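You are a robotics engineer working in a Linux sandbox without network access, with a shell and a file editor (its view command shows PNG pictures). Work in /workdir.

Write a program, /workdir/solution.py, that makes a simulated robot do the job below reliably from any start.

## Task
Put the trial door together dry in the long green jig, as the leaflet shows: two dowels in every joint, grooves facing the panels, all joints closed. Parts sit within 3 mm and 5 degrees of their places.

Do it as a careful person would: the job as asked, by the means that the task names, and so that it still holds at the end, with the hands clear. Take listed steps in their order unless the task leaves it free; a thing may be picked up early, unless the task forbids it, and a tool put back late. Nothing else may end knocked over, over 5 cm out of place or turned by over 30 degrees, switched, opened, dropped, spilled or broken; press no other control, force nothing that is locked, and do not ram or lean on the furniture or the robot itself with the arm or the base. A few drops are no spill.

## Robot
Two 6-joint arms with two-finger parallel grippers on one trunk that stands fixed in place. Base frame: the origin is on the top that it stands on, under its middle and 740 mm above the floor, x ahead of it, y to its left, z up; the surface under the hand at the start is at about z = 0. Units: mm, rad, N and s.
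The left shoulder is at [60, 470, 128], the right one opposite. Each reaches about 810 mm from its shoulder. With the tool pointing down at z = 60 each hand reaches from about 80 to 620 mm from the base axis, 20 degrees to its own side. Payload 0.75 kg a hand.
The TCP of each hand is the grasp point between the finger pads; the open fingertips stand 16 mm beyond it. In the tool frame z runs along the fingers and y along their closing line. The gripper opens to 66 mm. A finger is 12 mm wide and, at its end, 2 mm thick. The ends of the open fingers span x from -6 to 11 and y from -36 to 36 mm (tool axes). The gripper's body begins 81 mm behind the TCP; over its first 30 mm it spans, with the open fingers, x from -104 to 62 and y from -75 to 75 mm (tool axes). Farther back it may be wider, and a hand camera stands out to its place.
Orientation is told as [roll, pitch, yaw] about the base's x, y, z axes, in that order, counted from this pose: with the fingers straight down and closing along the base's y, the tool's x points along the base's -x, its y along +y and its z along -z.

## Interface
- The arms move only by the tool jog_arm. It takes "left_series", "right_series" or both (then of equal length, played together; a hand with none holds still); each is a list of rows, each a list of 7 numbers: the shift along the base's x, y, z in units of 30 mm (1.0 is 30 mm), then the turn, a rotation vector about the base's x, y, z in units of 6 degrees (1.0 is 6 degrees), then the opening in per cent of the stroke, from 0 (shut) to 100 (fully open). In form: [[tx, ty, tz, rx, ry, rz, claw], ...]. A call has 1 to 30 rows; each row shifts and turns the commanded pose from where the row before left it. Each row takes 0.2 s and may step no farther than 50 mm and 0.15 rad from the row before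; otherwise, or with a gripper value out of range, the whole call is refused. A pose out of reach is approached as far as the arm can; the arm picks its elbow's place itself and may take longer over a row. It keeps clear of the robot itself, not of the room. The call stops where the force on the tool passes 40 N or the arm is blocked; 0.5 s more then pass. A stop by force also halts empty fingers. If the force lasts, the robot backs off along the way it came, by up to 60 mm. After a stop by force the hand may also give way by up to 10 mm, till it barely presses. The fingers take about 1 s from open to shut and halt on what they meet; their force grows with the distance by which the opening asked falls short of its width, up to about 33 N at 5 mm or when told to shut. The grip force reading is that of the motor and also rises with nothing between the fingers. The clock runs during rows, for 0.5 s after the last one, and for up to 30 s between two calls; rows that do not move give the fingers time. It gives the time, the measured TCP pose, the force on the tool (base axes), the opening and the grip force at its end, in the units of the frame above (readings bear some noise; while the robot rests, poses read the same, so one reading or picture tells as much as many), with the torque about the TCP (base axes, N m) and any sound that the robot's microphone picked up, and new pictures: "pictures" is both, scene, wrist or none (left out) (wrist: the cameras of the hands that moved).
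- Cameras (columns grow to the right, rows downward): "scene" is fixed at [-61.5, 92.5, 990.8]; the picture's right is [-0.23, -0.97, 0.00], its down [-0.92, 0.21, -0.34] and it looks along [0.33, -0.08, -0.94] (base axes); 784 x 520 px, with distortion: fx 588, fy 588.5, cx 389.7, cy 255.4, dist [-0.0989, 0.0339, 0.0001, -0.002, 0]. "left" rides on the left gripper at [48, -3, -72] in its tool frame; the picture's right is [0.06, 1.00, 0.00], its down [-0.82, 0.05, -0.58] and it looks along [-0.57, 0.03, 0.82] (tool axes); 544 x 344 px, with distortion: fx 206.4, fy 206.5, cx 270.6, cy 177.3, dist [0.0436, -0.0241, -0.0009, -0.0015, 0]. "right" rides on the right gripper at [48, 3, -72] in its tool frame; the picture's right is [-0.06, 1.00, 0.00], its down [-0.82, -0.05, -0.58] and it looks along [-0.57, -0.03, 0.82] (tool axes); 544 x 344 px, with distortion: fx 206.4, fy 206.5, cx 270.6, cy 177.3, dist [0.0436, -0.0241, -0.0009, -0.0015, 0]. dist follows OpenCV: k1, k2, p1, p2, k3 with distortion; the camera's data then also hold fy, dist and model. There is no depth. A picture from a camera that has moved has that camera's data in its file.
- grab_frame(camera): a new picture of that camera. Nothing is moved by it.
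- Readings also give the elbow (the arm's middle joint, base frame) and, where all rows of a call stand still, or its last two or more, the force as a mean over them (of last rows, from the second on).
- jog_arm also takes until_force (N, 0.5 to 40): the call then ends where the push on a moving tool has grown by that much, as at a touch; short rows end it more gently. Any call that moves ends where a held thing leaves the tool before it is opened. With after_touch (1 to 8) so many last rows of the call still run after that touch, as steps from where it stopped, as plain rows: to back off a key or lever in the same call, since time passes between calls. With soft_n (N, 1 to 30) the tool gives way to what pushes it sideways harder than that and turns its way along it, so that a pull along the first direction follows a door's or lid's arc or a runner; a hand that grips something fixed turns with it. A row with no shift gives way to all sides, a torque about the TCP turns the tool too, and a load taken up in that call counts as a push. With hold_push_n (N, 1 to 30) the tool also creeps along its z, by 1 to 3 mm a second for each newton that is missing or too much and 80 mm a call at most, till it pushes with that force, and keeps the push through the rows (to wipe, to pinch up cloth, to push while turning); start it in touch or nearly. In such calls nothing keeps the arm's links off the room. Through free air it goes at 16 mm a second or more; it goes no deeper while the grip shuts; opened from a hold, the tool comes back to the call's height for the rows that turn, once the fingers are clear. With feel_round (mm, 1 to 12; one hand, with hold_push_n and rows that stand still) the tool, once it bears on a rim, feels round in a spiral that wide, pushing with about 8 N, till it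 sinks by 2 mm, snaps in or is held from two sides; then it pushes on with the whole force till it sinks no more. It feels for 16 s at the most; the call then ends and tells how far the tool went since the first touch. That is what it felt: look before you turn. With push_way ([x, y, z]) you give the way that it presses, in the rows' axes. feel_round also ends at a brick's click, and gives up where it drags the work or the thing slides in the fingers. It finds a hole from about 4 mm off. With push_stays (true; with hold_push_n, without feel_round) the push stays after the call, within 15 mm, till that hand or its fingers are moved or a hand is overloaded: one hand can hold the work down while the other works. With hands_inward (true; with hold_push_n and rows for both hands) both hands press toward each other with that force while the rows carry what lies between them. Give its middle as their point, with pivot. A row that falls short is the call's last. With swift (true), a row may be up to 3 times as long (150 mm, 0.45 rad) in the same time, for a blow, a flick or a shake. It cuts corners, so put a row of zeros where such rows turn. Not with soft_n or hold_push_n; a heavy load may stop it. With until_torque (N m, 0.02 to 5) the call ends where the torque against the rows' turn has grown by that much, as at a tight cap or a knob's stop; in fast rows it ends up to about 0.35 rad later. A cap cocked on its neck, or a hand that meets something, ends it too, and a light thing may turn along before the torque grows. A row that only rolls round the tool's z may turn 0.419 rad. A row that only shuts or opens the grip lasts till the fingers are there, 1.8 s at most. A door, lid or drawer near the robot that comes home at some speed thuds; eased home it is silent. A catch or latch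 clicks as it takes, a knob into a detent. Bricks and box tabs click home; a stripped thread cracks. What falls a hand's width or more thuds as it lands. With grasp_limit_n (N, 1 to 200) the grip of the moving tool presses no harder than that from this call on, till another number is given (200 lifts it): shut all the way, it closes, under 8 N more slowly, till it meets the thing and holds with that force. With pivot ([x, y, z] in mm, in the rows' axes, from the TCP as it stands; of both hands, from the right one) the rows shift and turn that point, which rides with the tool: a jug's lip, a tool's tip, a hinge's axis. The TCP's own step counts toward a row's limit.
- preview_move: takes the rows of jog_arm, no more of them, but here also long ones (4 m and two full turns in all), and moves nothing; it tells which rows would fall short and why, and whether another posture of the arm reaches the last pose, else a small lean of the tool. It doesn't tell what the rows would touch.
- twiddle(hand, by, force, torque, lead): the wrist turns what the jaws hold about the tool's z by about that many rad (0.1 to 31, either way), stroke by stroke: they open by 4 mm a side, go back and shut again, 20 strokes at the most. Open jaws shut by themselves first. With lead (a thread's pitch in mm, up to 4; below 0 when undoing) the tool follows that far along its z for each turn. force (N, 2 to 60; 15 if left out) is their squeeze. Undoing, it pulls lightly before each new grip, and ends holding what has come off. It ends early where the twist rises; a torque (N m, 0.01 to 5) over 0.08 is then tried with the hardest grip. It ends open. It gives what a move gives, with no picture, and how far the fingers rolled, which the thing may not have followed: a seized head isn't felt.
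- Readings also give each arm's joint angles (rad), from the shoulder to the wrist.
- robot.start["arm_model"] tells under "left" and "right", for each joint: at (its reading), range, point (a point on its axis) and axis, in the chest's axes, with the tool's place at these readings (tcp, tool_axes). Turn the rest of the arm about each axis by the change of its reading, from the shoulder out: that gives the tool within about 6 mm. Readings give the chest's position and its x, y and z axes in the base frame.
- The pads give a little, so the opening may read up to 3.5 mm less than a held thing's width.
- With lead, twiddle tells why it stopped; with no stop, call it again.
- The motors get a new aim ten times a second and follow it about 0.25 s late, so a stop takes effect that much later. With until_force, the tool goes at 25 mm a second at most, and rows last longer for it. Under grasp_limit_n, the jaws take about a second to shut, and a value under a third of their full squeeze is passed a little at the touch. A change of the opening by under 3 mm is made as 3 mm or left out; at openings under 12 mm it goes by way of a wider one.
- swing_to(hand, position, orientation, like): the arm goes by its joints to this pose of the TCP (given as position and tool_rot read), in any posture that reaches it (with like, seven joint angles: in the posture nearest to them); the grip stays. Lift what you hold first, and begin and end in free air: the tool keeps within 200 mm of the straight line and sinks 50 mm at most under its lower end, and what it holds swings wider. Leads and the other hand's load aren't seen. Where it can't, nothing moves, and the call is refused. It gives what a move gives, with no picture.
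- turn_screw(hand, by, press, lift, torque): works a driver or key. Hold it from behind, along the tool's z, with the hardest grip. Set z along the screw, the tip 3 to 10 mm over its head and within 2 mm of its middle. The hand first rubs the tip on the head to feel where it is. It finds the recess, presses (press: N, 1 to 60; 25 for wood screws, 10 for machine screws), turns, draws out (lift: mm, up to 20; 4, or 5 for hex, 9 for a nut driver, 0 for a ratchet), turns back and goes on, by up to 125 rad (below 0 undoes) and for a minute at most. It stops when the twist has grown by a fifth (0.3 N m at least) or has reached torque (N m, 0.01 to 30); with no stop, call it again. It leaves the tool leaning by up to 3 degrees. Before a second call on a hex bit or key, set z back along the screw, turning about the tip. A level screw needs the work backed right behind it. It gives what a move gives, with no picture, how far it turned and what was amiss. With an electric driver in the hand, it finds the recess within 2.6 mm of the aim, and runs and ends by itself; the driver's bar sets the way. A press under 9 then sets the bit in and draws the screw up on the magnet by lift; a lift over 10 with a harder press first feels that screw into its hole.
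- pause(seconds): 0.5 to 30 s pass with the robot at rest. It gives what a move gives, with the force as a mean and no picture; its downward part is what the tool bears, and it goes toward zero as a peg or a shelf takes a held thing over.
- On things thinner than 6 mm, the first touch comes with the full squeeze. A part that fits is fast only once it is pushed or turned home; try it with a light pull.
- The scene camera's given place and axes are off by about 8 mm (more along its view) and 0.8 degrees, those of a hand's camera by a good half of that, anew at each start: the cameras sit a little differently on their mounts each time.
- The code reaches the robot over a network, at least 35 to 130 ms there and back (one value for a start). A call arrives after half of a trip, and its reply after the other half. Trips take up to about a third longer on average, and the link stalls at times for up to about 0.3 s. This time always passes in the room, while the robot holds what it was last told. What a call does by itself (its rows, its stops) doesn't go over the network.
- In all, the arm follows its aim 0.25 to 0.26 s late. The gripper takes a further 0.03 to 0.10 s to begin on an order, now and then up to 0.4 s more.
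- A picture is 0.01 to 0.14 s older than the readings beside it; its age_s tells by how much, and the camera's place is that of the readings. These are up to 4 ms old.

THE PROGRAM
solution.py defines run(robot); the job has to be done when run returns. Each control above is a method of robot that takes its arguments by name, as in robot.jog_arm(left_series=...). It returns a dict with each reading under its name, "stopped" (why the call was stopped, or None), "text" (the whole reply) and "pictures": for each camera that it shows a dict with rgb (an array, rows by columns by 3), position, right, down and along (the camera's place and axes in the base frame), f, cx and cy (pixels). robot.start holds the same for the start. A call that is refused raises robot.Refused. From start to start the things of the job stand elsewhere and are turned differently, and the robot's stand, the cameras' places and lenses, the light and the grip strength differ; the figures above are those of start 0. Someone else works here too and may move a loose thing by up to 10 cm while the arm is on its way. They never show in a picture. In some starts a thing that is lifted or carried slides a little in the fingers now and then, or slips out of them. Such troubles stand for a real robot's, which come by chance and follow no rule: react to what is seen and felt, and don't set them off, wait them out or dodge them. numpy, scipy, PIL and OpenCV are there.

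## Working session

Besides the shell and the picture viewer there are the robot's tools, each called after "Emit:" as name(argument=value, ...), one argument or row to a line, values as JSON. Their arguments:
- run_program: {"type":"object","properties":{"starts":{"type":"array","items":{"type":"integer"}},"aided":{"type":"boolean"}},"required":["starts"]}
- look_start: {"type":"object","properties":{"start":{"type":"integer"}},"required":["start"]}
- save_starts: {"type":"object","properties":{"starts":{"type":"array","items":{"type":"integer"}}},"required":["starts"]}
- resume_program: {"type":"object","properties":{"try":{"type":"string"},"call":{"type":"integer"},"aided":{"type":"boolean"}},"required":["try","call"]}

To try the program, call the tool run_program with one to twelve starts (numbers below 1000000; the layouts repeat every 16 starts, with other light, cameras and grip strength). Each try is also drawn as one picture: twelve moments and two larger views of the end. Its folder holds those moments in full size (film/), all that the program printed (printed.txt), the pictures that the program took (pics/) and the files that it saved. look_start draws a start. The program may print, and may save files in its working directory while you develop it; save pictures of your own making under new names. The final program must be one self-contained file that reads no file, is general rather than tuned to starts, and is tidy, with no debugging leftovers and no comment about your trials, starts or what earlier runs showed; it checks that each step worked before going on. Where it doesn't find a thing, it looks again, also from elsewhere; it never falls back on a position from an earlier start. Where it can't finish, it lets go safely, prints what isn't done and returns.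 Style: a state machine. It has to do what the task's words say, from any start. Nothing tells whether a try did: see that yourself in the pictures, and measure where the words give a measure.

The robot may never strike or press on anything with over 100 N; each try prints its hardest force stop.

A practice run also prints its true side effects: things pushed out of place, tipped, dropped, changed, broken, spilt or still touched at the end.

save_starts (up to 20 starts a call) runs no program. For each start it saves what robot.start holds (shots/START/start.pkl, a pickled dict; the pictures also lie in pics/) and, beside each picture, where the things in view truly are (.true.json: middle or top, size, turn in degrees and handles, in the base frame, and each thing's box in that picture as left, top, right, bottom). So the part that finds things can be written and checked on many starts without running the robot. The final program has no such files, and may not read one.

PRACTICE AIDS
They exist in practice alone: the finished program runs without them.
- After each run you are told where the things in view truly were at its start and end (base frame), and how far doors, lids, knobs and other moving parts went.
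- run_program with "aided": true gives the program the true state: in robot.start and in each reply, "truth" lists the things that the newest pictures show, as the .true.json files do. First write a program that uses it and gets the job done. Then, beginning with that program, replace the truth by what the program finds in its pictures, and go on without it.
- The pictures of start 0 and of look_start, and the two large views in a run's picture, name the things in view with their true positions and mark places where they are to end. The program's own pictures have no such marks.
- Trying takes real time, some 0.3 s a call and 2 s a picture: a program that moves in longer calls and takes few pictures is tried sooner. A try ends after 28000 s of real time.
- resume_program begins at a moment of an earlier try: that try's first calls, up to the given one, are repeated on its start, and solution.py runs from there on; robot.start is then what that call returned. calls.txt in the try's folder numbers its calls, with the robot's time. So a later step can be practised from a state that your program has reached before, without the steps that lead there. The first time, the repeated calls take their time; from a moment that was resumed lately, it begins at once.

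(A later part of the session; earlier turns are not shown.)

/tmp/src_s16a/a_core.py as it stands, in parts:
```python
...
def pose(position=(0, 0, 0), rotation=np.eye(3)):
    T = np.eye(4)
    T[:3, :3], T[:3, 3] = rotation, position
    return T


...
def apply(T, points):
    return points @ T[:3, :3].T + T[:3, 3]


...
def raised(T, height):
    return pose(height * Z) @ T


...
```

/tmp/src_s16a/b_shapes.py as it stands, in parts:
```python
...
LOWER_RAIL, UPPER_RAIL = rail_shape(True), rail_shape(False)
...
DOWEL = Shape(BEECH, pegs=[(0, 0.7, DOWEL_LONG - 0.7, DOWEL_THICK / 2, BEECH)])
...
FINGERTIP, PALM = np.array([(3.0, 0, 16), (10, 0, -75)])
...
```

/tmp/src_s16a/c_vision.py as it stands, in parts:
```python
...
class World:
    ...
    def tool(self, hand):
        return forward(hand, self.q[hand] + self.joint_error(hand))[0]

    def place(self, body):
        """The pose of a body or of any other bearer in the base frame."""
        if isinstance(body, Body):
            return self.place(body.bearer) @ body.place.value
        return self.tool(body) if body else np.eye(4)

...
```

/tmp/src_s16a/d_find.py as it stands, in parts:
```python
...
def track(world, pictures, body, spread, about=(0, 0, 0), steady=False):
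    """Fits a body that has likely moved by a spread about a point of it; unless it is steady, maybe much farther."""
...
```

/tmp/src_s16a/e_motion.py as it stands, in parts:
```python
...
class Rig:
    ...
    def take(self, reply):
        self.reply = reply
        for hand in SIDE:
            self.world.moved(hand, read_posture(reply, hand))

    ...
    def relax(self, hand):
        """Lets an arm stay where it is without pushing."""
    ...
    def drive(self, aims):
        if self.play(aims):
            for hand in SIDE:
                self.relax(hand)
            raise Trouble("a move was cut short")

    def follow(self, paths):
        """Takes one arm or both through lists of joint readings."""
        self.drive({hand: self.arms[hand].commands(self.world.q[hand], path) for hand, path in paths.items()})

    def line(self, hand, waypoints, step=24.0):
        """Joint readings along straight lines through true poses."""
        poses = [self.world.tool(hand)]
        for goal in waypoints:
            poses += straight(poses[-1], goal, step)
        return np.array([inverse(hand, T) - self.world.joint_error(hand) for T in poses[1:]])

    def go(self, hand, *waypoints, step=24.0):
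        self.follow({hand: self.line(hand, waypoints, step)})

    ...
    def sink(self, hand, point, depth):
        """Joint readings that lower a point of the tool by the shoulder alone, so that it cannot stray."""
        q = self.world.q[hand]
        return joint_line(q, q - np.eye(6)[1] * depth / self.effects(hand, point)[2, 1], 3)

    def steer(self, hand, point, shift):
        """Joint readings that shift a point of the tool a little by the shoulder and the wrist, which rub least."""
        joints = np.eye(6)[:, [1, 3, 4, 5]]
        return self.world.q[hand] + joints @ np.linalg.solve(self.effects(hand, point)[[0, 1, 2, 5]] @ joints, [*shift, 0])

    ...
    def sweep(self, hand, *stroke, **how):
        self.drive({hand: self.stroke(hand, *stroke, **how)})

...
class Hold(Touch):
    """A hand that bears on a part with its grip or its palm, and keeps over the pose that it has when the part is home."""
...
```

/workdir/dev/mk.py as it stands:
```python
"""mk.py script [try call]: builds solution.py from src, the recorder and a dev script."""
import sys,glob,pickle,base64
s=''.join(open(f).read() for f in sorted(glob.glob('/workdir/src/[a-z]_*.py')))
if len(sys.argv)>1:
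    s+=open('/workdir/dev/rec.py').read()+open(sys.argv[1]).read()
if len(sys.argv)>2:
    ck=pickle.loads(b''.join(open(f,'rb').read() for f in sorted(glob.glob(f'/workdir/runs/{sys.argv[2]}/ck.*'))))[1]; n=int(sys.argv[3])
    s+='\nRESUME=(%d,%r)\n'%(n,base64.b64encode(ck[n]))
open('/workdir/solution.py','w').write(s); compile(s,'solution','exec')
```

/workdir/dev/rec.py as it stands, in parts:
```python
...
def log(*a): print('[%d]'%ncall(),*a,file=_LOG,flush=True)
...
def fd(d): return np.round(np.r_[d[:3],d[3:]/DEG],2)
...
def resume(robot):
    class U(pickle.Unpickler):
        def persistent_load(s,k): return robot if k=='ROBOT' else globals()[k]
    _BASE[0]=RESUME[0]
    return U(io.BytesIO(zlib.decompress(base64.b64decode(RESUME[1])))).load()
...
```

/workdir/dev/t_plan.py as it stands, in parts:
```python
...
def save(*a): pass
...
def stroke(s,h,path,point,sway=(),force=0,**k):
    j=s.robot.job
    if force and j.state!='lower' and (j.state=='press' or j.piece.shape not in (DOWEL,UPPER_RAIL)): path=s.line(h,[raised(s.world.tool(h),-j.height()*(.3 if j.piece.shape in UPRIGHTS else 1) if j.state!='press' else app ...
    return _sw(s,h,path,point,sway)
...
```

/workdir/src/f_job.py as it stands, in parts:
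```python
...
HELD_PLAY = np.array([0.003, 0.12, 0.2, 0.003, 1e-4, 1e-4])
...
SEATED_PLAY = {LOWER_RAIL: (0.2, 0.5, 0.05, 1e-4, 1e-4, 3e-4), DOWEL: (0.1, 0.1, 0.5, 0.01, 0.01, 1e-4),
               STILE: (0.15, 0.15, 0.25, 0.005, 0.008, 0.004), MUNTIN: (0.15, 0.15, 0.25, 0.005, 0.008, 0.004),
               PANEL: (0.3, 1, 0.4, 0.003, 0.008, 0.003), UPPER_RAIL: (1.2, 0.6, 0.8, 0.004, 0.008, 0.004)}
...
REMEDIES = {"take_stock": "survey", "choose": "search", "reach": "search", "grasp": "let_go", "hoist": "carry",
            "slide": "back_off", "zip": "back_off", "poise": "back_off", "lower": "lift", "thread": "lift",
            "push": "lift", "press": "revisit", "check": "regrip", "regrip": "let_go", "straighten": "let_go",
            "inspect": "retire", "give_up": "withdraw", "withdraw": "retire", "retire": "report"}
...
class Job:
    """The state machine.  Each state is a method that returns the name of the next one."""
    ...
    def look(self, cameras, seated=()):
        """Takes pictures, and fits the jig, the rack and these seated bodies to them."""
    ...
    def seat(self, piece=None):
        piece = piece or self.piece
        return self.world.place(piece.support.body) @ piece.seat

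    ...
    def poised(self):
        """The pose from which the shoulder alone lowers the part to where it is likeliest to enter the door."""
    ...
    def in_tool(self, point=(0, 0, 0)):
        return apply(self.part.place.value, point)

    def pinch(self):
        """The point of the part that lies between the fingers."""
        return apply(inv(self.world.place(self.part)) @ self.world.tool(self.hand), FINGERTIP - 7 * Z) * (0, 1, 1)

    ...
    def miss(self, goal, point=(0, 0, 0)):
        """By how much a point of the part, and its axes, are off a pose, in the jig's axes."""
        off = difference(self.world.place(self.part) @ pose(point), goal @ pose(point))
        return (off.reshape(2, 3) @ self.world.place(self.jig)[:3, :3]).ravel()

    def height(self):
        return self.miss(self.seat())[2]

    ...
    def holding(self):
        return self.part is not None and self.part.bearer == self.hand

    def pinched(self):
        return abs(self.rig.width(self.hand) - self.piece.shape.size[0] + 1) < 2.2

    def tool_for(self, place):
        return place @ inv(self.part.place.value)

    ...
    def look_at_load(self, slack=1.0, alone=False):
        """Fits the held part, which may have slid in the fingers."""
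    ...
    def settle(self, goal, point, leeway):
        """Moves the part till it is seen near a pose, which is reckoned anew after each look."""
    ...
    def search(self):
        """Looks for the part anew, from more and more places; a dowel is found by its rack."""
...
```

```bash
cd /workdir && ls dev/*.py | tr '\n' ' ' && cat > dev/e_side.py <<'EOF'
@recorded
def run(robot):
    job=Job(robot); rig=job.rig; w=job.world
    def until(test):
        while not test():
            job.visits[job.state]+=1; job.state=getattr(job,job.state)()
    for k,(level,force) in enumerate(((9,3),(9,1))):
        until(lambda: job.state=='poise' and job.piece.shape is DOWEL)
        hand=job.hand; s=1 if k==0 else -1
        job.settle(lambda: pose(3.5*s*Y)@job.poised(),0*Z,(0.4,0.4))
        rig.sweep(hand, rig.sink(hand, job.in_tool(), job.height()-level-1), job.in_tool())
        log('E down',fd(job.miss(job.seat())),rig.force(hand))
        for _ in range(2):
            rig.sweep(hand, rig.sink(hand, job.in_tool(), 0.5), job.in_tool(), (1.2,0), 3)
            log('E down',fd(job.miss(job.seat())),rig.force(hand))
            if job.height()<11: break
        job.misses.append(np.zeros(3)); job.look_at_load(); log('E seen',fd(job.miss(job.seat())))
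        for i in range(12):
            rig.sweep(hand,[rig.steer(hand,job.in_tool(),(0,-0.9*s,-0.3))],job.in_tool(),(),force)
            log('E slide',fd(job.miss(job.seat())),rig.force(hand))
            if job.miss(job.seat())[1]*s<-2.5: break
        job.look_at_load(); log('E seen',fd(job.miss(job.seat())))
        hold=Hold(rig,hand,FINGERTIP,job.tool_for(job.seat()))
        for f in (-2,1,4,7):
            rig.drive({hand:hold.stroke((0.5,0.8),f)}); log('E push',f+5,fd(job.miss(job.seat())),rig.force(hand))
        rig.relax(hand); job.look_at_load(); log('E seen',fd(job.miss(job.seat())))
        job.state='release'
        until(lambda: job.state=='check')
        job.done.append(job.todo.pop(0)); job.visits,job.misses=Counter(),[]; job.state='choose'
EOF
python3 dev/mk.py dev/e_side.py
```

```text
dev/dbg.py dev/dow.py dev/dumpstock.py dev/e1.py dev/e2.py dev/e3.py dev/e4.py dev/ed.py dev/endz.py dev/entry.py dev/f1.py dev/f2.py dev/givefit.py dev/go.py dev/go2.py dev/go3.py dev/go4.py dev/go5.py dev/go6.py dev/grips.py dev/hd.py dev/inhand.py dev/jt.py dev/kin0.py dev/lead.py dev/leadfit.py dev/lean.py dev/lib0.py dev/low.py dev/mk.py dev/mkstock.py dev/model0.py dev/mont.py dev/moves.py dev/ov.py dev/palm.py dev/pc.py dev/pf.py dev/plot.py dev/pr.py dev/rd.py dev/rec.py dev/rel.py dev/seen.py dev/sh.py dev/sid.py dev/splay.py dev/spot.py dev/t_cal.py dev/t_find.py dev/t_jig.py dev/t_plan.py dev/t_size.py dev/t_stock.py dev/t_survey.py dev/tip.py dev/tipz.py dev/top.py dev/util.py dev/vis0.py dev/x0.py dev/x1.py dev/x2.py dev/x2lib.py dev/x3.py dev/x4.py dev/x5.py dev/x9.py dev/ylean.py dev/z.py dev/zz.py 
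```

Emit:
run_program(
  starts=[61,62,64,65,69],
)

```text
start 61: the program ran to its end; ended at 406 s after 138 calls; force stops 0; side effects: none; picture: runs/054_start61/film.png
truly, at the start (base frame, mm): 
truly, at the end (base frame, mm): 
)()
                                        ~~~~~~~~~~~~~~~~~~~~~~^^
  File "solution.py", line 1692, in press
    self.bear_on(touches)
    ~~~~~~~~~~~~^^^^^^^^^
  File "solution.py", line 1810, in bear_on
    raise Trouble("the part does not go home")
<run_path>.Trouble: the part does not go home

start 62: the program ran to its end; ended at 121 s after 44 calls; force stops 0; side effects: none; picture: runs/054_start62/film.png
truly, at the start (base frame, mm): 
truly, at the end (base frame, mm): 
ommands(self.world.q[hand], path) for hand, path in paths.items()})
    ~~~~~~~~~~^^^^^^^^^^^^^^^^^^^^^^^^^^^^^^^^^^^^^^^^^^^^^^^^^^^^^^^^^^^^^^^^^^^^^^^^^^^^^^^^^^^^^^^^^^^^
  File "solution.py", line 1015, in drive
    raise Trouble("a move was cut short")
<run_path>.Trouble: a move was cut short

start 64: the program ran to its end; ended at 394 s after 137 calls; force stops 0; side effects: none; picture: runs/054_start64/film.png
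truly, at the start (base frame, mm): 
truly, at the end (base frame, mm): 
)()
                                        ~~~~~~~~~~~~~~~~~~~~~~^^
  File "solution.py", line 1692, in press
    self.bear_on(touches)
    ~~~~~~~~~~~~^^^^^^^^^
  File "solution.py", line 1810, in bear_on
    raise Trouble("the part does not go home")
<run_path>.Trouble: the part does not go home

start 65: the program ran to its end; ended at 412 s after 136 calls; force stops 0; side effects: none; picture: runs/054_start65/film.png
truly, at the start (base frame, mm): 
truly, at the end (base frame, mm): 
)()
                                        ~~~~~~~~~~~~~~~~~~~~~~^^
  File "solution.py", line 1692, in press
    self.bear_on(touches)
    ~~~~~~~~~~~~^^^^^^^^^
  File "solution.py", line 1810, in bear_on
    raise Trouble("the part does not go home")
<run_path>.Trouble: the part does not go home

start 69: the program ran to its end; ended at 469 s after 188 calls; force stops 0; side effects: none; picture: runs/054_start69/film.png
truly, at the start (base frame, mm): 
truly, at the end (base frame, mm): 
)()
                                        ~~~~~~~~~~~~~~~~~~~~~~^^
  File "solution.py", line 1692, in press
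    self.bear_on(touches)
    ~~~~~~~~~~~~^^^^^^^^^
  File "solution.py", line 1810, in bear_on
    raise Trouble("the part does not go home")
<run_path>.Trouble: the part does not go home
```

```bash
cd /workdir; for s in 61 64 65 69; do echo == $s; grep ' E \| press [0-9]' runs/054_start$s/log.txt | sed 's/  */ /g' | cut -c1-100 | awk '/press/{n++; if(n>4&&n%5)next} /E down/{n=0} {print}'; done; dev/lr 054_start62 38 50 | head -20
```

```text
== 61
[83] E down [ 0.33 3.66 12.81 0.72 0.1 0.01] [-3.04 2.37 4.36]
[84] E down [ 0.37 3.78 12.57 0.71 0.2 -0.09] [-1.38 1.51 7.52]
[85] E down [ 0.43 3.47 12.4 0.68 0.31 -0.07] [0.24 0.27 8.32]
[87] E seen [ 0.34 3.54 12.11 0.45 0.34 -0.04]
[88] E slide [ 0.25 3.46 12.11 0.45 0.34 -0.04] [-2.62 3.8 6.84]
[89] E slide [ 0.33 3.38 12.13 0.44 0.33 -0.04] [-1.24 2.26 7.1 ]
[90] E slide [ 0.35 3.32 12.13 0.42 0.35 0.04] [-0.81 1.4 7.39]
[91] E slide [ 0.35 3.32 12.13 0.42 0.35 0.04] [-3.07 4.05 6.96]
[92] E slide [ 0.35 3.32 12.1 0.42 0.34 0.04] [-3.15 3.92 6.73]
[93] E slide [ 0.33 3.17 12.06 0.38 0.35 0.04] [-1.45 2.04 7.2 ]
[94] E slide [ 0.33 3.17 12.06 0.38 0.35 0.04] [-1.72 2.27 7.28]
[95] E slide [ 0.47 2.95 12.07 0.36 0.34 0.04] [-1.5 1.93 6.98]
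[96] E slide [ 0.44 2.92 12.07 0.35 0.35 0.05] [-3.63 3.94 6.73]
[97] E slide [ 0.22 2.75 12.06 0.14 0.61 -0.04] [-2.53 3.84 7.77]
[98] E slide [ 0.16 2.59 12.07 -0.04 0.79 -0.03] [-3.34 4.37 6.75]
[99] E slide [ 0.14 2.57 12.07 -0.05 0.8 -0.03] [-0.99 1.78 7.43]
[101] E seen [ 0.07 2.97 11.82 -0.17 0.83 -0.01]
[102] E push 3 [ 0.4 1.9 11.93 0.11 -0.02 0.2 ] [-1.11 2.28 0.12]
[103] E push 6 [ 0.18 1.9 11.85 0.19 0.02 0.15] [-2.98 3.6 -0.75]
[104] E push 9 [-0.1 1.81 11.7 0.2 0.1 0.31] [-0.67 0.39 8.25]
[105] E push 12 [ 0.01 1.71 11.63 0.31 0.14 0.16] [-1.02 2.21 9.53]
[108] E seen [ 0.09 2.51 11.5 0.59 0.1 0.26]
[115] press 10 [0.8 1.1] l [ 0.24 0.43 11.65] [-1. 1. 10.]
[116] press 14 [0.8 1.1] l [ 0.56 0.42 11.64] [ 1. -1. 21.]
[117] press 18 [0.8 1.1] l [ 0.63 0.12 11.71] [-2. 2. 22.]
[118] press 21 [0.8 1.1] l [ 0.44 0.21 11.73] [-1. 0. 23.]
[119] press 24 [0.8 1.1] l [ 0.51 0.22 11.79] [-2. 1. 26.]
[124] press 28 [0.8 1.1] l [ 0.2 -0.11 11.84] [-4. 3. 26.]
[129] press 28 [0.8 1.1] l [ 0.27 -0.28 12.05] [-4. 3. 28.]
[134] press 28 [0.8 1.1] l [ 0.08 0.21 12.05] [-1. -1. 29.]
== 64
[80] E down [ 0.76 3.56 13.09 0.32 -0.2 -0.23] [-2.84 3.94 6.7 ]
[81] E down [ 0.8 3.52 12.26 0.42 -0.14 -0.13] [-2.8 3.7 6.03]
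[82] E down [ 0.98 3.34 11.87 0.39 -0.1 0.07] [-0.9 1.37 10.44]
[84] E seen [ 0.53 3.4 11.7 0.38 -0.07 0.02]
[85] E slide [ 0.66 3.31 11.74 0.21 0.03 0.11] [-2.6 4.18 7.65]
[86] E slide [ 0.51 3.25 11.63 0.18 0.13 0.17] [-3.15 4.81 7.96]
[87] E slide [ 0.43 3.17 11.63 0.18 0.13 0.17] [-3.96 5.17 6.67]
[88] E slide [ 0.56 2.99 11.63 0.08 0.11 0.19] [-3.27 4.68 7.69]
[89] E slide [ 0.62 2.96 11.63 0.08 0.12 0.19] [-3.07 4.75 7.67]
[90] E slide [ 0.61 2.89 11.63 0.07 0.12 0.19] [-3.28 4.79 8.31]
[91] E slide [ 0.48 2.84 11.63 0.08 0.12 0.18] [-3.65 5.55 6.48]
[92] E slide [ 0.48 2.84 11.63 0.08 0.12 0.18] [-3.75 5.22 6.44]
[93] E slide [ 0.49 2.7 11.57 0.09 0.14 0.18] [-3.19 4.12 6.86]
[94] E slide [ 0.61 2.66 11.61 0.09 0.15 0.19] [-5.49 7.26 7.2 ]
[95] E slide [ 0.56 2.38 11.47 0.08 0.22 0.24] [-3.51 4.42 6.54]
[96] E slide [ 0.68 2.26 11.51 0.08 0.14 0.18] [-3.06 5.09 7.86]
[98] E seen [ 0.31 2.81 11.23 0.09 0.24 0.19]
[99] E push 3 [ 0.33 1.96 11.31 0.18 -0.17 0.01] [-1.7 3.65 -0.9 ]
[100] E push 6 [-0.37 1.92 11.17 0.18 0.02 -0.09] [-0.31 1.84 4.89]
[101] E push 9 [-0.35 1.61 10.81 0.23 -0.07 0.32] [-0.76 2.36 5.94]
[102] E push 12 [ 0.18 1.49 10.82 0.31 -0.07 0.2 ] [-1.51 3.98 8.33]
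[105] E seen [ 0.17 2.21 10.73 0.3 -0.02 0.35]
[114] press 10 [0.8 1.1] l [ 1.45 0.54 11.68] [ 1. -2. 12.]
[115] press 14 [0.8 1.1] l [ 0.84 0.51 11.56] [-1. 1. 17.]
[116] press 18 [0.8 1.1] l [ 0.79 0.11 11.64] [-2. 4. 20.]
[117] press 21 [0.8 1.1] l [ 0.99 -0.2 11.6 ] [-1. 1. 23.]
[118] press 24 [0.8 1.1] l [ 1.49 -0.25 11.35] [-1. 0. 27.]
[123] press 28 [0.8 1.1] l [ 0.66 -0.26 11.33] [ 1. -2. 32.]
[128] press 28 [0.8 1.1] l [ 1.34 0. 11.36] [ 2. -4. 35.]
[133] press 28 [0.8 1.1] l [ 1.23 0.09 11.56] [-0. -1. 31.]
== 65
[82] E down [-0.34 3.72 12.78 0.72 0.46 0.04] [-3.4 3.05 5.8 ]
[83] E down [ 0.2 3.61 12.36 0.69 0.43 0.16] [-0.93 1.73 3.73]
[84] E down [-0.19 3.56 12.12 0.79 0.58 0.33] [-1.85 2.19 5.18]
[86] E seen [-0.13 3.69 12.15 0.67 0.54 0.36]
[87] E slide [-0.12 3.55 12.03 0.49 0.7 0.35] [-2.31 3.5 6.34]
[88] E slide [ 0.03 3.56 12.03 0.49 0.69 0.35] [-0.84 1.75 6.27]
[89] E slide [ 0.05 3.33 12.08 0.4 0.69 0.35] [-0.65 1.96 5.43]
[90] E slide [ 0.05 3.25 12.08 0.4 0.69 0.35] [-3.23 4.02 5.87]
[91] E slide [ 0.11 3.25 12.04 0.39 0.7 0.44] [-1.46 2.4 5.53]
[92] E slide [ 0.08 3.23 12.04 0.38 0.71 0.45] [-2.95 4.32 5.94]
[93] E slide [ 0. 3.22 12.04 0.38 0.71 0.45] [-2.99 4.03 6.14]
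[94] E slide [ 0.08 3.23 12.04 0.38 0.71 0.45] [-2.74 3.9 5.77]
[95] E slide [ 0.13 3.14 11.95 0.38 0.71 0.34] [-3.69 4.04 6.47]
[96] E slide [ 0.13 3.14 11.95 0.38 0.71 0.34] [-3.22 3.95 5.93]
[97] E slide [ 0.13 3.06 11.94 0.38 0.71 0.34] [-2.85 4.29 7.69]
[98] E slide [ 0.13 3.06 11.94 0.38 0.71 0.34] [-2.87 4.33 7.49]
[100] E seen [ 0.22 3.32 11.95 0.18 0.67 0.39]
[101] E push 3 [ 0.77 2.27 11.95 0.34 0.08 0.24] [0.69 1.68 1.16]
[102] E push 6 [-0.2 1.83 11.75 0.24 0.26 0.25] [-1.7 2.39 -0.91]
[103] E push 9 [ 0.38 1.74 11.69 0.23 0.11 0.28] [0.13 1.96 2.18]
[104] E push 12 [ 0.08 1.54 11.57 0.37 -0.03 0.25] [0.56 1.22 7.65]
[107] E seen [ 0.16 2.75 11.34 0.51 -0.04 0.25]
[113] press 10 [0.8 1.1] l [ 0.18 0.04 12.29] [ 1. -2. 13.]
[114] press 14 [0.8 1.1] l [-0.09 0.33 11.53] [ 0. -1. 19.]
[115] press 18 [0.8 1.1] l [-0.29 0.43 11.57] [-3. 1. 19.]
[116] press 21 [0.8 1.1] l [-0.21 0.46 11.56] [-2. 2. 23.]
[117] press 24 [0.8 1.1] l [-0.15 0.44 11.58] [-0. -0. 27.]
[122] press 28 [0.8 1.1] l [ 0.23 0.32 11.42] [-2. 1. 30.]
[127] press 28 [0.8 1.1] l [-0.12 0.49 11.55] [-3. 2. 28.]
[132] press 28 [0.8 1.1] l [ 0.09 0.61 11.78] [-1. 2. 30.]
== 69
[132] E down [-0.5 3.61 13.07 -0.04 0.21 0.08] [-2.29 2.97 6.63]
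[133] E down [-0.32 3.51 12.91 -0.03 0.32 0.15] [-1.5 2.58 5.54]
[134] E down [-0.5 3.48 12.62 -0.05 0.44 0.15] [ 0.5 -0.21 6.2 ]
[136] E seen [-0.37 3.26 12.66 -0.24 0.42 0.11]
[137] E slide [ 0.52 2.97 12.67 -0.51 0.41 0.1 ] [-0.78 2.04 9.77]
[138] E slide [ 0.54 2.92 12.66 -0.53 0.43 0.08] [-4.31 5.36 6.21]
[139] E slide [ 0.58 2.81 12.75 -0.51 0.48 0.09] [-3.79 4.53 6.05]
[140] E slide [ 0.58 2.81 12.75 -0.51 0.48 0.09] [-3.72 4.56 6.12]
[141] E slide [ 0.53 2.77 12.75 -0.52 0.49 0.18] [-3.54 4.26 6.09]
[142] E slide [ 0.5 2.74 12.74 -0.54 0.51 0.19] [-3.62 4.19 5.92]
[143] E slide [ 0.5 2.74 12.74 -0.54 0.51 0.19] [-3.36 4.01 6.07]
[144] E slide [ 0.42 2.66 12.74 -0.54 0.51 0.18] [-3.49 4.39 6.05]
[145] E slide [ 0.42 2.66 12.74 -0.54 0.51 0.18] [-1.57 2.06 6.17]
[146] E slide [ 0.43 2.64 12.58 -0.55 0.5 0.18] [-3.15 4.01 5.92]
[147] E slide [ 0.45 2.49 12.64 -0.63 0.5 0.19] [-1.83 2.48 6.25]
[148] E slide [ 0.29 2.51 12.58 -0.63 0.57 0.2 ] [-3.42 3.96 5.77]
[150] E seen [ 0.11 2.82 12.4 -0.55 0.62 0.2 ]
[151] E push 3 [-0.08 1.55 13.59 -0.01 -0.09 0.23] [-2.52 3.29 -1.26]
[152] E push 6 [-1.1 1.84 12.96 0.45 -0.06 0.13] [-3.27 4.72 -3. ]
[153] E push 9 [-0.27 1.03 12.44 0.29 -0.17 0.17] [-2.6 2.48 3.65]
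[154] E push 12 [ 0.62 0.93 12.21 0.28 -0.09 0.35] [-0.29 1.71 6.4 ]
[157] E seen [ 0.46 0.97 12.41 0.44 -0.15 0.35]
[165] press 10 [0.8 1.1] l [ 0.31 -0.05 13.18] [ 0. -1. 12.]
[166] press 14 [0.8 1.1] l [-0.04 0.32 11.33] [-2. 1. 14.]
[167] press 18 [0.8 1.1] l [ 0.07 0.19 11.18] [ 0. 0. 19.]
[168] press 21 [0.8 1.1] l [ 0.07 0.2 11.16] [-3. 2. 22.]
[169] press 24 [0.8 1.1] l [ 0.09 -0.21 11.24] [-1. 0. 25.]
[174] press 28 [0.8 1.1] l [ 0.14 -0.03 11.3 ] [-2. 0. 27.]
[179] press 28 [0.8 1.1] l [ 0.38 0.49 11.05] [-2. 0. 28.]
[184] press 28 [0.8 1.1] l [ 0.49 0.34 11.09] [-2. 1. 31.]
[41] width 11.4 29.6
[42] STOP stopped in row 3 (left hand): the held thing left the tool; the commanded pose is now the measured one
[44] Traceback (most recent call last):
 File "solution.py", line 2028, in run
 try: main(Recorder(robot))
 ~~~~^^^^^^^^^^^^^^^^^
 File "solution.py", line 2050, in run
 until(lambda: job.state=='poise' and job.piece.shape is DOWEL)
 ~~~~~^^^^^^^^^^^^^^^^^^^^^^^^^^^^^^^^^^^^^^^^^^^^^^^^^^^^^^^^^
 File "solution.py", line 2048, in until
 job.visits[job.state]+=1; job.state=getattr(job,job.state)()
 ~~~~~~~~~~~~~~~~~~~~~~^^
 File "solution.py", line 1568, in hoist
 rig.go(hand, raised(start, 36), step=6)
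 ~~~~~~^^^^^^^^^^^^^^^^^^^^^^^^^^^^^^^^^
 File "solution.py", line 1029, in go
 self.follow({hand: self.line(hand, waypoints, step)})
 ~~~~~~~~~~~^^^^^^^^^^^^^^^^^^^^^^^^^^^^^^^^^^^^^^^^^^
 File "solution.py", line 1019, in follow
 self.drive({hand: self.arms[hand].commands(self.world.q[hand], path) for hand, path in paths.items()})
```

```bash
cd /workdir && cat > dev/e_side.py <<'EOF'
@recorded
def run(robot):
    job=Job(robot); rig=job.rig; w=job.world
    def until(test):
        while not test():
            job.visits[job.state]+=1
            try: job.state=getattr(job,job.state)()
            except Trouble: job.state="let_go" if job.holding() and not job.pinched() else REMEDIES.get(job.state,job.state)
    until(lambda: job.state=='poise' and job.piece.shape is DOWEL)
    hand=job.hand; tip=job.in_tool
    def say(t): log('E',t,fd(job.miss(job.seat())),rig.force(hand))
    for d in (2.6,2.2,1.9,1.6,1.3,1.0,0.7):
        job.settle(lambda: pose(d*Y)@job.poised(),0*Z,(0.4,0.3))
        job.part.place.value=job.part.place.value.copy()
        rig.sweep(hand, rig.sink(hand, tip(), job.height()-12), tip()); say('down %.1f'%d)
        rig.sweep(hand, rig.sink(hand, tip(), 0.5), tip(), (), 3); say('down')
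        if job.height()<11.2: break
        share=job.piece.support.body.share; rig.relax(hand); start=w.tool(hand)
        rig.go(hand, raised(start, 21-job.height()), step=3); job.look_at_load(); log('E rail',round(share,2),round(job.piece.support.body.share,2))
        if job.piece.support.body.share<0.6*share: rig.go(hand,start,step=2); log('E came along'); return
    rig.relax(hand); job.look_at_load(); say('seen')
    share=np.linspace(0,1,57)[1:]
    goals=[job.tool_for(job.seat()@pose((0,3*np.sin(8*np.pi*s)*min(1,3.5-3.2*s),job.height()+1.5-4*s*s))) for s in share]
    path=rig.line(hand,goals)
    for k in range(0,len(path),14):
        rig.follow({hand:path[k:k+14]}); say('thread')
    rig.relax(hand); job.look_at_load(); say('seen')
    hold=Hold(rig,hand,FINGERTIP,job.tool_for(job.seat()))
    for f in (-2,1,4,7):
        rig.drive({hand:hold.stroke((0.5,0.8),f)}); say('push %d'%(f+5))
    rig.relax(hand); job.misses.append(np.zeros(3)); job.look_at_load(); say('seen')
    share=job.piece.support.body.share
    rig.go(hand, raised(w.tool(hand), 10), step=3); job.look_at_load(); log('E rail',round(share,2),round(job.piece.support.body.share,2))
EOF
python3 dev/mk.py dev/e_side.py
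```

```text
(no output)
```

Emit:
run_program(
  starts=[61,63,64,65,68,70,71,74],
)

```text
start 61: the program ran to its end; ended at 215 s after 91 calls; force stops 0; side effects: door dowel is still touched; picture: runs/055_start61/film.png
truly, at the start (base frame, mm): 
truly, at the end (base frame, mm):

start 63: the program ran to its end; ended at 239 s after 113 calls; force stops 0; side effects: door dowel is still touched; picture: runs/055_start63/film.png
truly, at the start (base frame, mm): 
truly, at the end (base frame, mm):

start 64: the program ran to its end; ended at 222 s after 106 calls; force stops 0; side effects: door dowel is still touched; picture: runs/055_start64/film.png
truly, at the start (base frame, mm): 
truly, at the end (base frame, mm):

start 65: the program ran to its end; ended at 215 s after 86 calls; force stops 0; side effects: door dowel is still touched; picture: runs/055_start65/film.png
truly, at the start (base frame, mm): 
truly, at the end (base frame, mm):

start 68: the program ran to its end; ended at 214 s after 88 calls; force stops 0; side effects: door dowel is still touched; picture: runs/055_start68/film.png
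truly, at the start (base frame, mm): 
truly, at the end (base frame, mm):

start 70: the program ran to its end; ended at 220 s after 92 calls; force stops 0; side effects: door dowel is still touched; picture: runs/055_start70/film.png
truly, at the start (base frame, mm): 
truly, at the end (base frame, mm):

start 71: the program ran to its end; ended at 232 s after 100 calls; force stops 0; side effects: door dowel is still touched; picture: runs/055_start71/film.png
truly, at the start (base frame, mm): 
truly, at the end (base frame, mm):

start 74: the program ran to its end; ended at 204 s after 92 calls; force stops 0; side effects: door dowel is still touched; picture: runs/055_start74/film.png
truly, at the start (base frame, mm): 
truly, at the end (base frame, mm):
```

```bash
cd /workdir; for d in runs/055_*; do echo == $d; grep ' E ' $d/log.txt | sed 's/  */ /g' | cut -c1-100; done
```

```text
== runs/055_start61
[85] E down 2.6 [ 0.29 2. 12.84 0.13 -0.31 -0.12] [-0.69 1.09 1.56]
[86] E down [ 0.29 1.99 12.67 0.13 -0.31 -0.12] [-2.77 3.01 4.21]
[90] E rail 0.83 0.21
[91] E came along
== runs/055_start63
[107] E down 2.6 [-0.46 3.04 12.71 0.13 0.19 -0.12] [-2.28 3.23 3.19]
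[108] E down [-0.41 3.03 12.8 0.15 0.16 -0.1 ] [-1.48 2.07 5.53]
[112] E rail 0.9 0.41
[113] E came along
== runs/055_start64
[100] E down 2.6 [ 0.17 2.05 12.98 0.08 -0.29 -0.06] [-0.31 -0.36 2.81]
[101] E down [ 0.27 1.97 12.94 0.04 -0.29 -0.05] [-2.57 2.74 4.54]
[105] E rail 0.87 0.28
[106] E came along
== runs/055_start65
[80] E down 2.6 [-0.02 2.17 12.49 0.39 -0.2 -0.06] [-3.19 3.67 3.38]
[81] E down [-0.01 2.25 12.41 0.39 -0.19 -0.06] [-1.55 1.7 6.05]
[85] E rail 0.86 0.28
[86] E came along
== runs/055_start68
[82] E down 2.6 [ 0.03 2.55 12.71 0.37 -0.28 -0.28] [-1.84 2.55 2.61]
[83] E down [ 0.09 2.46 12.75 0.37 -0.28 -0.28] [-2.36 3.41 5.94]
[87] E rail 0.9 0.42
[88] E came along
== runs/055_start70
[86] E down 2.6 [ 0.67 1.86 12.73 0.33 -0.16 0.21] [-2.53 2.67 3.17]
[87] E down [ 0.68 1.86 12.65 0.33 -0.16 0.21] [-2.85 2.55 5.74]
[91] E rail 0.85 0.34
[92] E came along
== runs/055_start71
[94] E down 2.6 [ 0.03 2.03 13.14 -0.12 -0.56 -0.27] [-1.47 0.71 3.59]
[95] E down [-0.11 2.1 12.6 -0.03 -0.5 -0.32] [-1.04 0.82 5.11]
[99] E rail 0.89 0.36
[100] E came along
== runs/055_start74
[86] E down 2.6 [ 0.31 1.78 12.74 -0.07 -0. 0.17] [-1.99 1.98 2.6 ]
[87] E down [ 0.31 1.78 12.74 -0.07 -0. 0.17] [-3.02 3.6 4.91]
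[91] E rail 0.87 0.27
[92] E came along
```

```bash
cd /workdir && cat > dev/entry2.py <<'EOF'
import sys,re,glob
n=lambda s:[float(x) for x in re.findall(r'-?\d+\.?\d*',s)]
for d in sorted(glob.glob(f'/workdir/runs/{sys.argv[1]}_*')):
    out=[];on=False
    for l in open(d+'/log.txt'):
        m=re.search(r'CHECKPOINT (\w+) (.*) t=',l)
        if m:
            on=sys.argv[2] in m[2]
            if on and m[1]=='lower': out.append('');k=0
            continue
        if not on: continue
        g=re.findall(r'\[([^\]]*)\]',l)
        if '   lower ' in l: v=n(g[1]); out[-1]+=('(%+.1f %+.1f) '%(v[0],v[1]) if not out[-1] else '')+'%.1f '%v[2]
        if '   press ' in l and k<4: k+=1; out[-1]+='p%.0f '%n(g[2])[2]
    print(d[-2:],'| '.join(out[:6]))
EOF
python3 dev/entry2.py 053 'dowel under'; python3 dev/entry2.py 053 'top rail';  python3 dev/entry2.py 045 'top rail'
```

```text
61 (-0.2 -0.0) 12.8 12.1 p11 p6 p2 p2 | (-0.5 -0.3) 12.6 12.6 p11 p7 p2 p2 | (+0.0 +0.1) 13.1 13.0 p12 p3 p2 p2 | (-0.0 +0.8) 14.2 12.9 p10 p5 p3 p3 | (-0.1 +0.0) 13.0 11.2 p10 p9 p2 p2 | (-0.2 +0.1) 13.0 13.2 p12 p10 p7 p3 
62 (+0.5 +0.4) 12.5 11.0 p10 p5 p2 p2 | (+0.3 -0.7) 12.9 12.7 p12 p10 p8 p5 | (+0.3 -0.0) 14.5 12.7 p10 p5 p5 p3 | (+0.8 +0.5) 12.6 12.6 p13 p10 p6 p2 | (-0.2 -0.0) 12.2 12.3 p10 p9 p3 p2 | (+0.1 +0.5) 12.8 12.9 p9 p4 p2 p2 
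63 (+0.7 -0.2) 13.7 12.4 p9 p6 p1 p1 | (+0.5 -0.2) 13.0 13.0 p14 p14 p10 p6 | (-0.0 -0.4) 12.4 12.4 p10 p4 p2 p1 | (-0.4 +0.6) 12.7 12.7 p9 p6 p1 p1 | (-0.0 -0.0) 12.6 12.4 p10 p7 p1 p1 | (+0.0 +0.2) 12.4 12.3 p11 p9 p7 p2 
64 (-0.3 -0.3) 13.0 13.0 p11 p7 p2 p2 | (-0.1 -0.3) 13.0 11.4 p10 p4 p1 p1 | (-0.0 +0.1) 13.1 12.6 p7 p5 p3 p2 | (-0.1 +0.2) 11.9 10.3 p8 p1 p1 | (+0.4 +0.0) 13.0 12.2 p10 p7 p2 p2 | (+0.0 -0.1) 12.8 12.8 p11 p10 p9 p6 
65 (+0.1 +0.1) 12.8 11.8 p10 p8 p2 p2 | (-0.1 -0.2) 12.5 12.4 p11 p9 p6 p2 | (-0.3 -0.5) 12.5 12.5 p11 p8 p1 p2 | (+0.4 -0.8) 13.0 12.2 p8 p3 p2 p1 | (+0.2 +0.7) 12.6 11.4 p10 p8 p4 p1 | (-0.0 -0.4) 12.7 10.9 p9 p1 p1 
66 (-0.2 +0.1) 12.4 12.1 p9 p3 p1 p1 | (+0.5 -0.7) 12.9 11.3 p6 p2 p1 p1 | (-0.1 -0.6) 12.6 11.1 p10 p9 p2 p1 | (+0.2 +0.3) 12.4 12.2 p9 p3 p1 p1 | (-0.6 +0.5) 12.2 11.2 p10 p8 p4 p1 | (+0.1 +0.3) 12.5 11.5 p8 p2 p1 p1 
67 (+0.3 -1.4) 12.3 11.3 p10 p9 p7 p2 | (-0.1 -0.3) 12.2 12.0 p9 p3 p1 p1 | (+0.0 +0.6) 12.3 12.2 p12 p10 p8 p2 | (+0.2 -0.2) 11.7 10.5 p9 p1 p1 | (-0.0 -0.3) 12.7 11.6 p10 p5 p2 p1 | (-0.1 +0.2) 12.5 12.4 p11 p10 p4 p2 
68 (-0.4 -0.7) 12.7 11.8 p10 p6 p2 p2 | (+0.3 -0.2) 12.8 11.3 p10 p4 p2 p2 | (+0.1 +0.1) 12.6 11.7 p8 p3 p2 p1 | (-0.2 -0.1) 12.8 12.0 p12 p11 p4 p2 | (+0.7 -0.4) 12.9 11.3 p8 p2 p2 | (+0.3 -0.3) 12.8 12.0 p11 p10 p9 p5 
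69 (-0.6 +0.3) 12.4 12.2 p10 p9 p4 p1 | (-0.2 -0.6) 12.9 10.8 p9 p6 p1 p1 | (-0.1 -0.4) 12.7 12.6 p10 p8 p4 p1 | (+0.0 +0.1) 12.3 11.8 p11 p10 p6 p1 | (-0.2 +0.6) 14.6 12.4 p11 p8 p2 p1 | (+0.4 +0.1) 12.5 11.9 p9 p2 p1 p1 
70 (+0.4 -0.7) 13.2 12.7 p10 p7 p1 p1 | (-0.0 +0.1) 12.9 11.7 p9 p4 p1 p1 | (+0.7 -0.8) 13.2 12.2 p9 p2 p1 p1 | (+0.3 -1.0) 13.2 12.8 p10 p5 p1 p1 | (-0.4 +0.6) 13.3 12.3 p6 p2 p2 p2 | (+0.4 -0.1) 12.8 11.7 p9 p2 p2 p2 
71 (+0.4 -0.2) 13.3 11.9 p8 p3 p1 p1 | (+0.9 -0.1) 12.9 12.1 p10 p9 p7 p3 | (-0.2 +0.0) 13.8 13.8 13.7 p11 p9 p5 p1 | (-0.0 +0.2) 12.5 11.7 p9 p4 p1 p1 | (+0.4 -0.2) 12.6 12.6 p10 p2 p2 p2 | (+1.1 +0.2) 14.0 12.4 p7 p4 p2 p1 
74 (+0.1 -0.3) 13.0 12.7 p9 p5 p1 p1 | (+0.3 -0.5) 12.9 12.8 p13 p10 p7 p3 | (+0.1 -0.1) 12.4 12.1 p9 p2 p1 | (-0.6 -0.0) 12.7 12.7 p10 p6 p1 p1 | (-0.2 +0.2) 12.6 10.7 p7 p2 p1 p1 | (+0.2 +0.5) 13.0 11.3 p8 p2 p1 p1 
61 (+0.9 +1.1) 12.5 11.8 p13 p11 p10 p10 
62 (+0.3 +0.6) 12.6 9.0 p11 p11 p10 p10 
63 (+0.9 -0.3) 10.1 10.1 p13 p12 p12 p10 
64 (-0.2 +1.1) 11.2 8.9 p11 p10 p10 p10 
65 (+1.7 +0.6) 12.6 11.8 p13 p11 p10 p10 
66 
67 
68 (+1.0 +0.6) 12.2 11.4 p9 p8 p6 p3 
69 (+1.6 -0.1) 11.8 10.6 p13 p12 p11 p9 
70 (+1.1 +0.1) 11.9 9.8 p9 p9 p9 p8 
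71 (+1.0 +0.3) 12.1 9.2 p12 p12 p11 p11 
74 (+1.7 +0.2) 12.8 10.5 p13 p11 p8 p7 
48 
49 
50 (+1.1 +0.2) 11.8 11.4 p12 p9 p6 p3 
51 (+1.2 +1.2) 12.2 10.9 p12 p10 p10 p9 
52 (+1.3 +0.1) 11.6 10.8 p13 p12 p12 p12 
53 
54 
55 (+0.6 -0.1) 11.8 10.4 p10 p9 p8 p6 
56 (+1.7 +0.3) 13.1 12.9 12.3 | (+2.5 -0.6) 13.8 12.8 10.1 p8 p6 p5 p3 
57 (+0.5 +1.6) 11.6 10.6 p9 p7 p5 p4 
59 
60 (+0.8 -0.0) 12.0 10.6 p12 p11 p11 p10 
```

```bash
cd /workdir && dev/lr 037_start27 1005 1075 | grep -v nudge | cut -c1-140; cat dev/go4.py; ls runs | tr '\n' ' ' | cut -c1-3000 | tail -c 1500
```

```text
[1006] left at [ 0.81 -0.42 2.4 ] 1.1
[1008] ## check dowel in the right stile t=2259
[1010] look [0.81 0.79 0. 0.77]
[1010] look door 0.84
[1010] RESULT dowel in the right stile [ 0.24 -0.04 0.44 0.07 0.37 -0. ] 0.84 -0.3
[1010] ## choose dowel in the right stile t=2259
[1010] grip right 20 0 33 13.3 39
[1010] grip right 20 0 36 13.2 46
[1010] grip right 20 0 39 13.1 52
[1010] ## reach top rail t=2259
[1014] look [0.85 0. ]
[1014] look part 0.99
[1014] ## grasp top rail t=2274
[1016] width 11.1 33.4
[1016] ## hoist top rail t=2279
[1019] look [0.3 0.03]
[1019] look load 0.77
[1019] tops [array([0., 0., 0.]), array([0., 0., 0.]), array([0., 0., 0.])]
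[1019] held 130 [-0.1 0.24 2.68 -0.11 0.37 0.2 ]
[1019] ## carry top rail t=2283
[1022] watch left 180 57 60 34
[1025] wider 42.0 25 0.61
[1025] look [0.89 0.7 0.93 0. 0. 0. 0. 0. 0. 0.8 0.94 0.6 0. 0.61 0.65 0.9 0.42 0.14 0. 0. ]
[1025] wider 346.0 25 0.93
[1025] look load 0.93
[1025] tops [array([0.93, 0.6 , 0.16]), array([-0.5 , -0.9 , 0.16]), array([-1.6 , 0. , -0.02])]
[1025] held [ 0.24 -0.37 3.26 -0.23 -0.62 -0.09]
[1025] ## poise top rail t=2300
[1029] wider 42.0 25 0.6
[1029] wider 42.0 25 0.59
[1029] look [0.87 0.76 0.93 0. 0. 0. 0. 0. 0. 0.76 0.82 0.6 0. 0.59 0.65 0.96 0.5 0.48 0. 0. ]
[1029] look load 0.82
[1029] tops [array([0.88, 0.64, 0.28]), array([ 0.16, -0.94, 0.14]), array([-2.16, -0.03, -0.02])]
[1029] align [-0.04 4.12 0.01 -0.25 -0.31 -0.01]
[1039] wider 118.0 25 0.89
[1039] wider 42.0 25 0.72
[1039] look [0.88 0.74 0.94 0. 0. 0. 0. 0. 0. 0.8 0.74 0.71 0.89 0.72 0.71 0.96 0.65 0.5 0. 0. ]
[1039] look load 0.84
[1039] tops [array([0.92, 0.67, 0.34]), array([-0.14, -0.8 , 0.18]), array([-2.3 , -0.05, -0.02])]
[1039] align [ 1.74 0.41 -0. 0.19 -0.14 -0.16]
[1043] wider 42.0 -25 0.67
[1043] look [0.81 0.74 0.94 0. 0. 0. 0. 0. 0. 0.79 0.76 0.58 0.5 0.67 0.69 0.92 0.62 0.69 0. 0. ]
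[1043] look load 0.84
[1043] tops [array([0.93, 0.72, 0.4 ]), array([ 0.08, -0.87, 0.19]), array([-1.99, -0.08, -0. ])]
[1043] align [-0.57 0.33 0.24 0.01 0.39 -0.15]
[1043] ## lower top rail t=2324
[1044] lower [-0.08 0.11 13.25 0. 0.39 -0.11] [-1.86 -3.83 0.68]
[1045] lower () [ 0.54 0.35 12.55 0.09 0.41 -0.3 ] [ 0.77 -0.5 8.02]
[1046] lower (1.2, 1.2, 0.017453292519943295) [ 2.41 0.9 11.68 0.11 0.42 -0.48] [-3.58 -6.4 2.84]
[1046] ## push top rail t=2336
[1050] wider 42.0 25 0.86
[1050] wider 42.0 5 0.66
[1050] look [0.89 0.76 0.94 0. 0. 0. 0. 0. 0. 0.86 0.87 0.66 0. 0.57 0.75 0.94 0. 0. 0. 0. ]
[1050] look load 0.82
[1050] tops [array([3.4 , 2.12, 0.44]), array([ 2.35, -0.96, 0.19]), array([-2.04, -0.11, 0. ])]
[1050] seen [ 3.12 3.45 11.5 0.38 0.87 -0.6 ]
[1054] ## release top rail t=2350
[1056] ## check top rail t=2353
[1056] watch left 180 57 60 34
[1057] watch right 180 45 72 34
[1060] wider 118.0 5 0.88
[1060] look [0.92 0.59 0.94 0. 0. 0. 0. 0. 0. 0.85 0.51 0.7 0.88 0.9 0.78 0. 0.5 0.67 0.88 0. ]
[1060] wider 346.0 -5 0.98
[1060] look door 0.98
[1060] RESULT top rail [ 1.49 -0.36 11.63 0.49 0.06 -0.06] 0.98 0.8
[1060] ## press top rail t=2362
[1064] wider 42.0 -5 0.89
[1064] wider 42.0 25 0.8
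[1064] look [0.74 0.88 0. 0. 0. 0. 0. 0. 0. 0.89 0. 0. 0. 0.8 0. 0. 0. 0. 0. 0. ]
[1064] look door 0.93
[1068] touch left 3.0 7.0 [-0.82 -0.34 -0.41]
[1074] touch right 7.7 5.9 [-0.64 -0.44 0.3 ]
@recorded
def run(robot):
    job=resume(robot)
    if 'time_s' in robot.start: job.rig.take(robot.start)
    n=len(job.done); job.todo=job.todo[:1]
    job.inspect=None; del job.inspect
    Job.inspect=lambda s:"report"
    try: job.run()
    finally:
        print('state',job.state,job.piece and job.piece.name,'done',len(job.done))
1 028_start10 028_start11 028_start2 028_start3 028_start4 028_start5 028_start6 028_start7 028_start8 028_start9 029_start0 029_start1 029_start12 029_start13 029_start15 029_start2 029_start3 029_start4 029_start5 029_start6 029_start7 029_start8 030_start1 030_start3 031_start1 031_start12 031_start15 031_start3 031_start4 031_start6 032_start1 032_start12 032_start15 032_start3 032_start4 032_start6 033_start16 033_start17 033_start19 033_start20 033_start21 033_start22 033_start23 033_start24 033_start26 033_start27 033_start28 033_start30 034_start27 035_start27 036_start27 037_start27 038_start27 039_start27 040_start27 041_start32 041_start33 041_start34 041_start35 041_start36 041_start37 041_start38 041_start39 041_start40 041_start44 041_start45 041_start47 042_start34 042_start40 043_start34 043_start40 044_start40 045_start48 045_start49 045_start50 045_start51 045_start52 045_start53 045_start54 045_start55 045_start56 045_start57 045_start59 045_start60 046_start59 047_start59 048_start48 048_start49 048_start50 048_start51 048_start52 048_start53 048_start54 048_start55 048_start56 048_start57 048_start59 048_start60 049_start59 050_start59 051_start59 052_start59 053_start61 053_start62 053_start63 053_start64 053_start65 053_start66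 053_start67 053_start68 053_start69 053_start70 053_start71 053_start74 054_start61 054_start62 054_start64 054_start65 054_start69 055_start61 055_start63 055_start64 055_start65 055_start68 055_start70 055_start71 055_start74 
```

```bash
cd /workdir && cat > dev/e_top.py <<'EOF'
def tops(job,label):
    w=job.world; pics=job.look(['left','right'],[job.done[0].body])
    ups=sorted([p for p in job.done if p.shape in UPRIGHTS],key=lambda p:-p.seat[1,3])
    for p in ups: p.s=track(w,pics,p.body,(0.1,0.05,0.3,0.012,0.008,0.002),steady=True)
    s=track(w,pics,job.part,HELD_PLAY*2 if job.holding() else SEATED_PLAY[UPPER_RAIL],job.pinch() if job.holding() else (0,0,0)); out=[]
    for p in ups:
        t=apply(w.place(p.body),180*Z); rel=apply(inv(w.place(job.part)),t)-p.seat[1,3]*Y
        out.append('%s x%+.1f y%+.1f h%4.1f own%+.1f (%.2f)'%(p.name[0],rel[0],rel[1],-rel[2],apply(w.place(p.body)-job.seat(p),180*Z)[1],p.s))
    log('E',label,fd(job.miss(job.seat())),'%.2f'%job.done[0].body.share,' | '.join(out)); save(job)
@recorded
def run(robot):
    job=resume(robot); rig=job.rig; w=job.world
    if 'time_s' in robot.start: rig.take(robot.start)
    for p in job.todo+job.done: p.__dict__.setdefault('sideways',0)
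    def until(test):
        while not test():
            job.visits[job.state]+=1
            try: job.state=getattr(job,job.state)()
            except Trouble as e: log('TROUBLE',e); job.state="let_go" if job.holding() and not job.pinched() else REMEDIES.get(job.state,job.state)
    until(lambda: job.state=='poise')
    hand=job.hand; tip=job.in_tool
    def say(t): log('E',t,fd(job.miss(job.seat())),rig.force(hand))
    for d in (8,3.2):
        job.settle(lambda: pose(d*Y)@job.poised(),0*Z,(0.4,0.6)); tops(job,'poised')
        rig.sweep(hand, rig.sink(hand, tip(), job.height()-11), tip()); say('down %.1f'%d); tops(job,'down')
        rig.sweep(hand, rig.sink(hand, tip(), 0.5), tip(), (), 6); say('6N'); tops(job,'6N')
        rig.sweep(hand, rig.sink(hand, tip(), 0.5), tip(), (1.2,0), 6); say('6N sway'); tops(job,'6N sway')
        rig.relax(hand); h=job.height()
        for y in (3,6,0):
            rig.go(hand,job.tool_for(job.seat()@pose((0,d+y,h))),step=0.5); say('slide %d'%y); tops(job,'slid')
        rig.relax(hand)
        rig.go(hand, raised(w.tool(hand), 20-job.height()), step=1); say('up'); tops(job,'up')
EOF
python3 dev/mk.py dev/e_top.py 037_start27 1010
```

```text
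(no output)
```

Emit:
resume_program(
  try="037_start27",
  call=1010,
)

```text
start 27: the program ran to its end; ended at 2432 s after 114 calls; force stops 0; side effects: door stile is still touched; picture: runs/056_start27/film.png
truly, at the start (base frame, mm): 
truly, at the end (base frame, mm): white door stile middle [320.0, 49.0, 33.0], turned -90.0 degrees; white door stile middle [319.0, 56.0, 273.0], turned -90.0 degrees; white end rail middle [320.0, 202.0, 144.0], turned -90.0 degrees; white middle rail middle [320.0, 49.0, 144.0], turned 90.0 degrees; white end rail middle [319.0, -102.0, 144.0], turned 89.0 degrees; green door panel middle [320.0, 125.0, 144.0], turned 90.0 degrees; green door panel middle [320.0, -27.0, 144.0], turned -90.0 degrees; fluted dowel middle [319.0, 192.0, 230.0], turned -77.0 degrees; fluted dowel middle [319.0, 212.0, 247.0], turned -73.0 degrees; fluted dowel middle [320.0, 58.0, 230.0], turned -91.0 degrees; leaflet middle [605.0, 77.0, 133.0], turned -79.0 degrees
```

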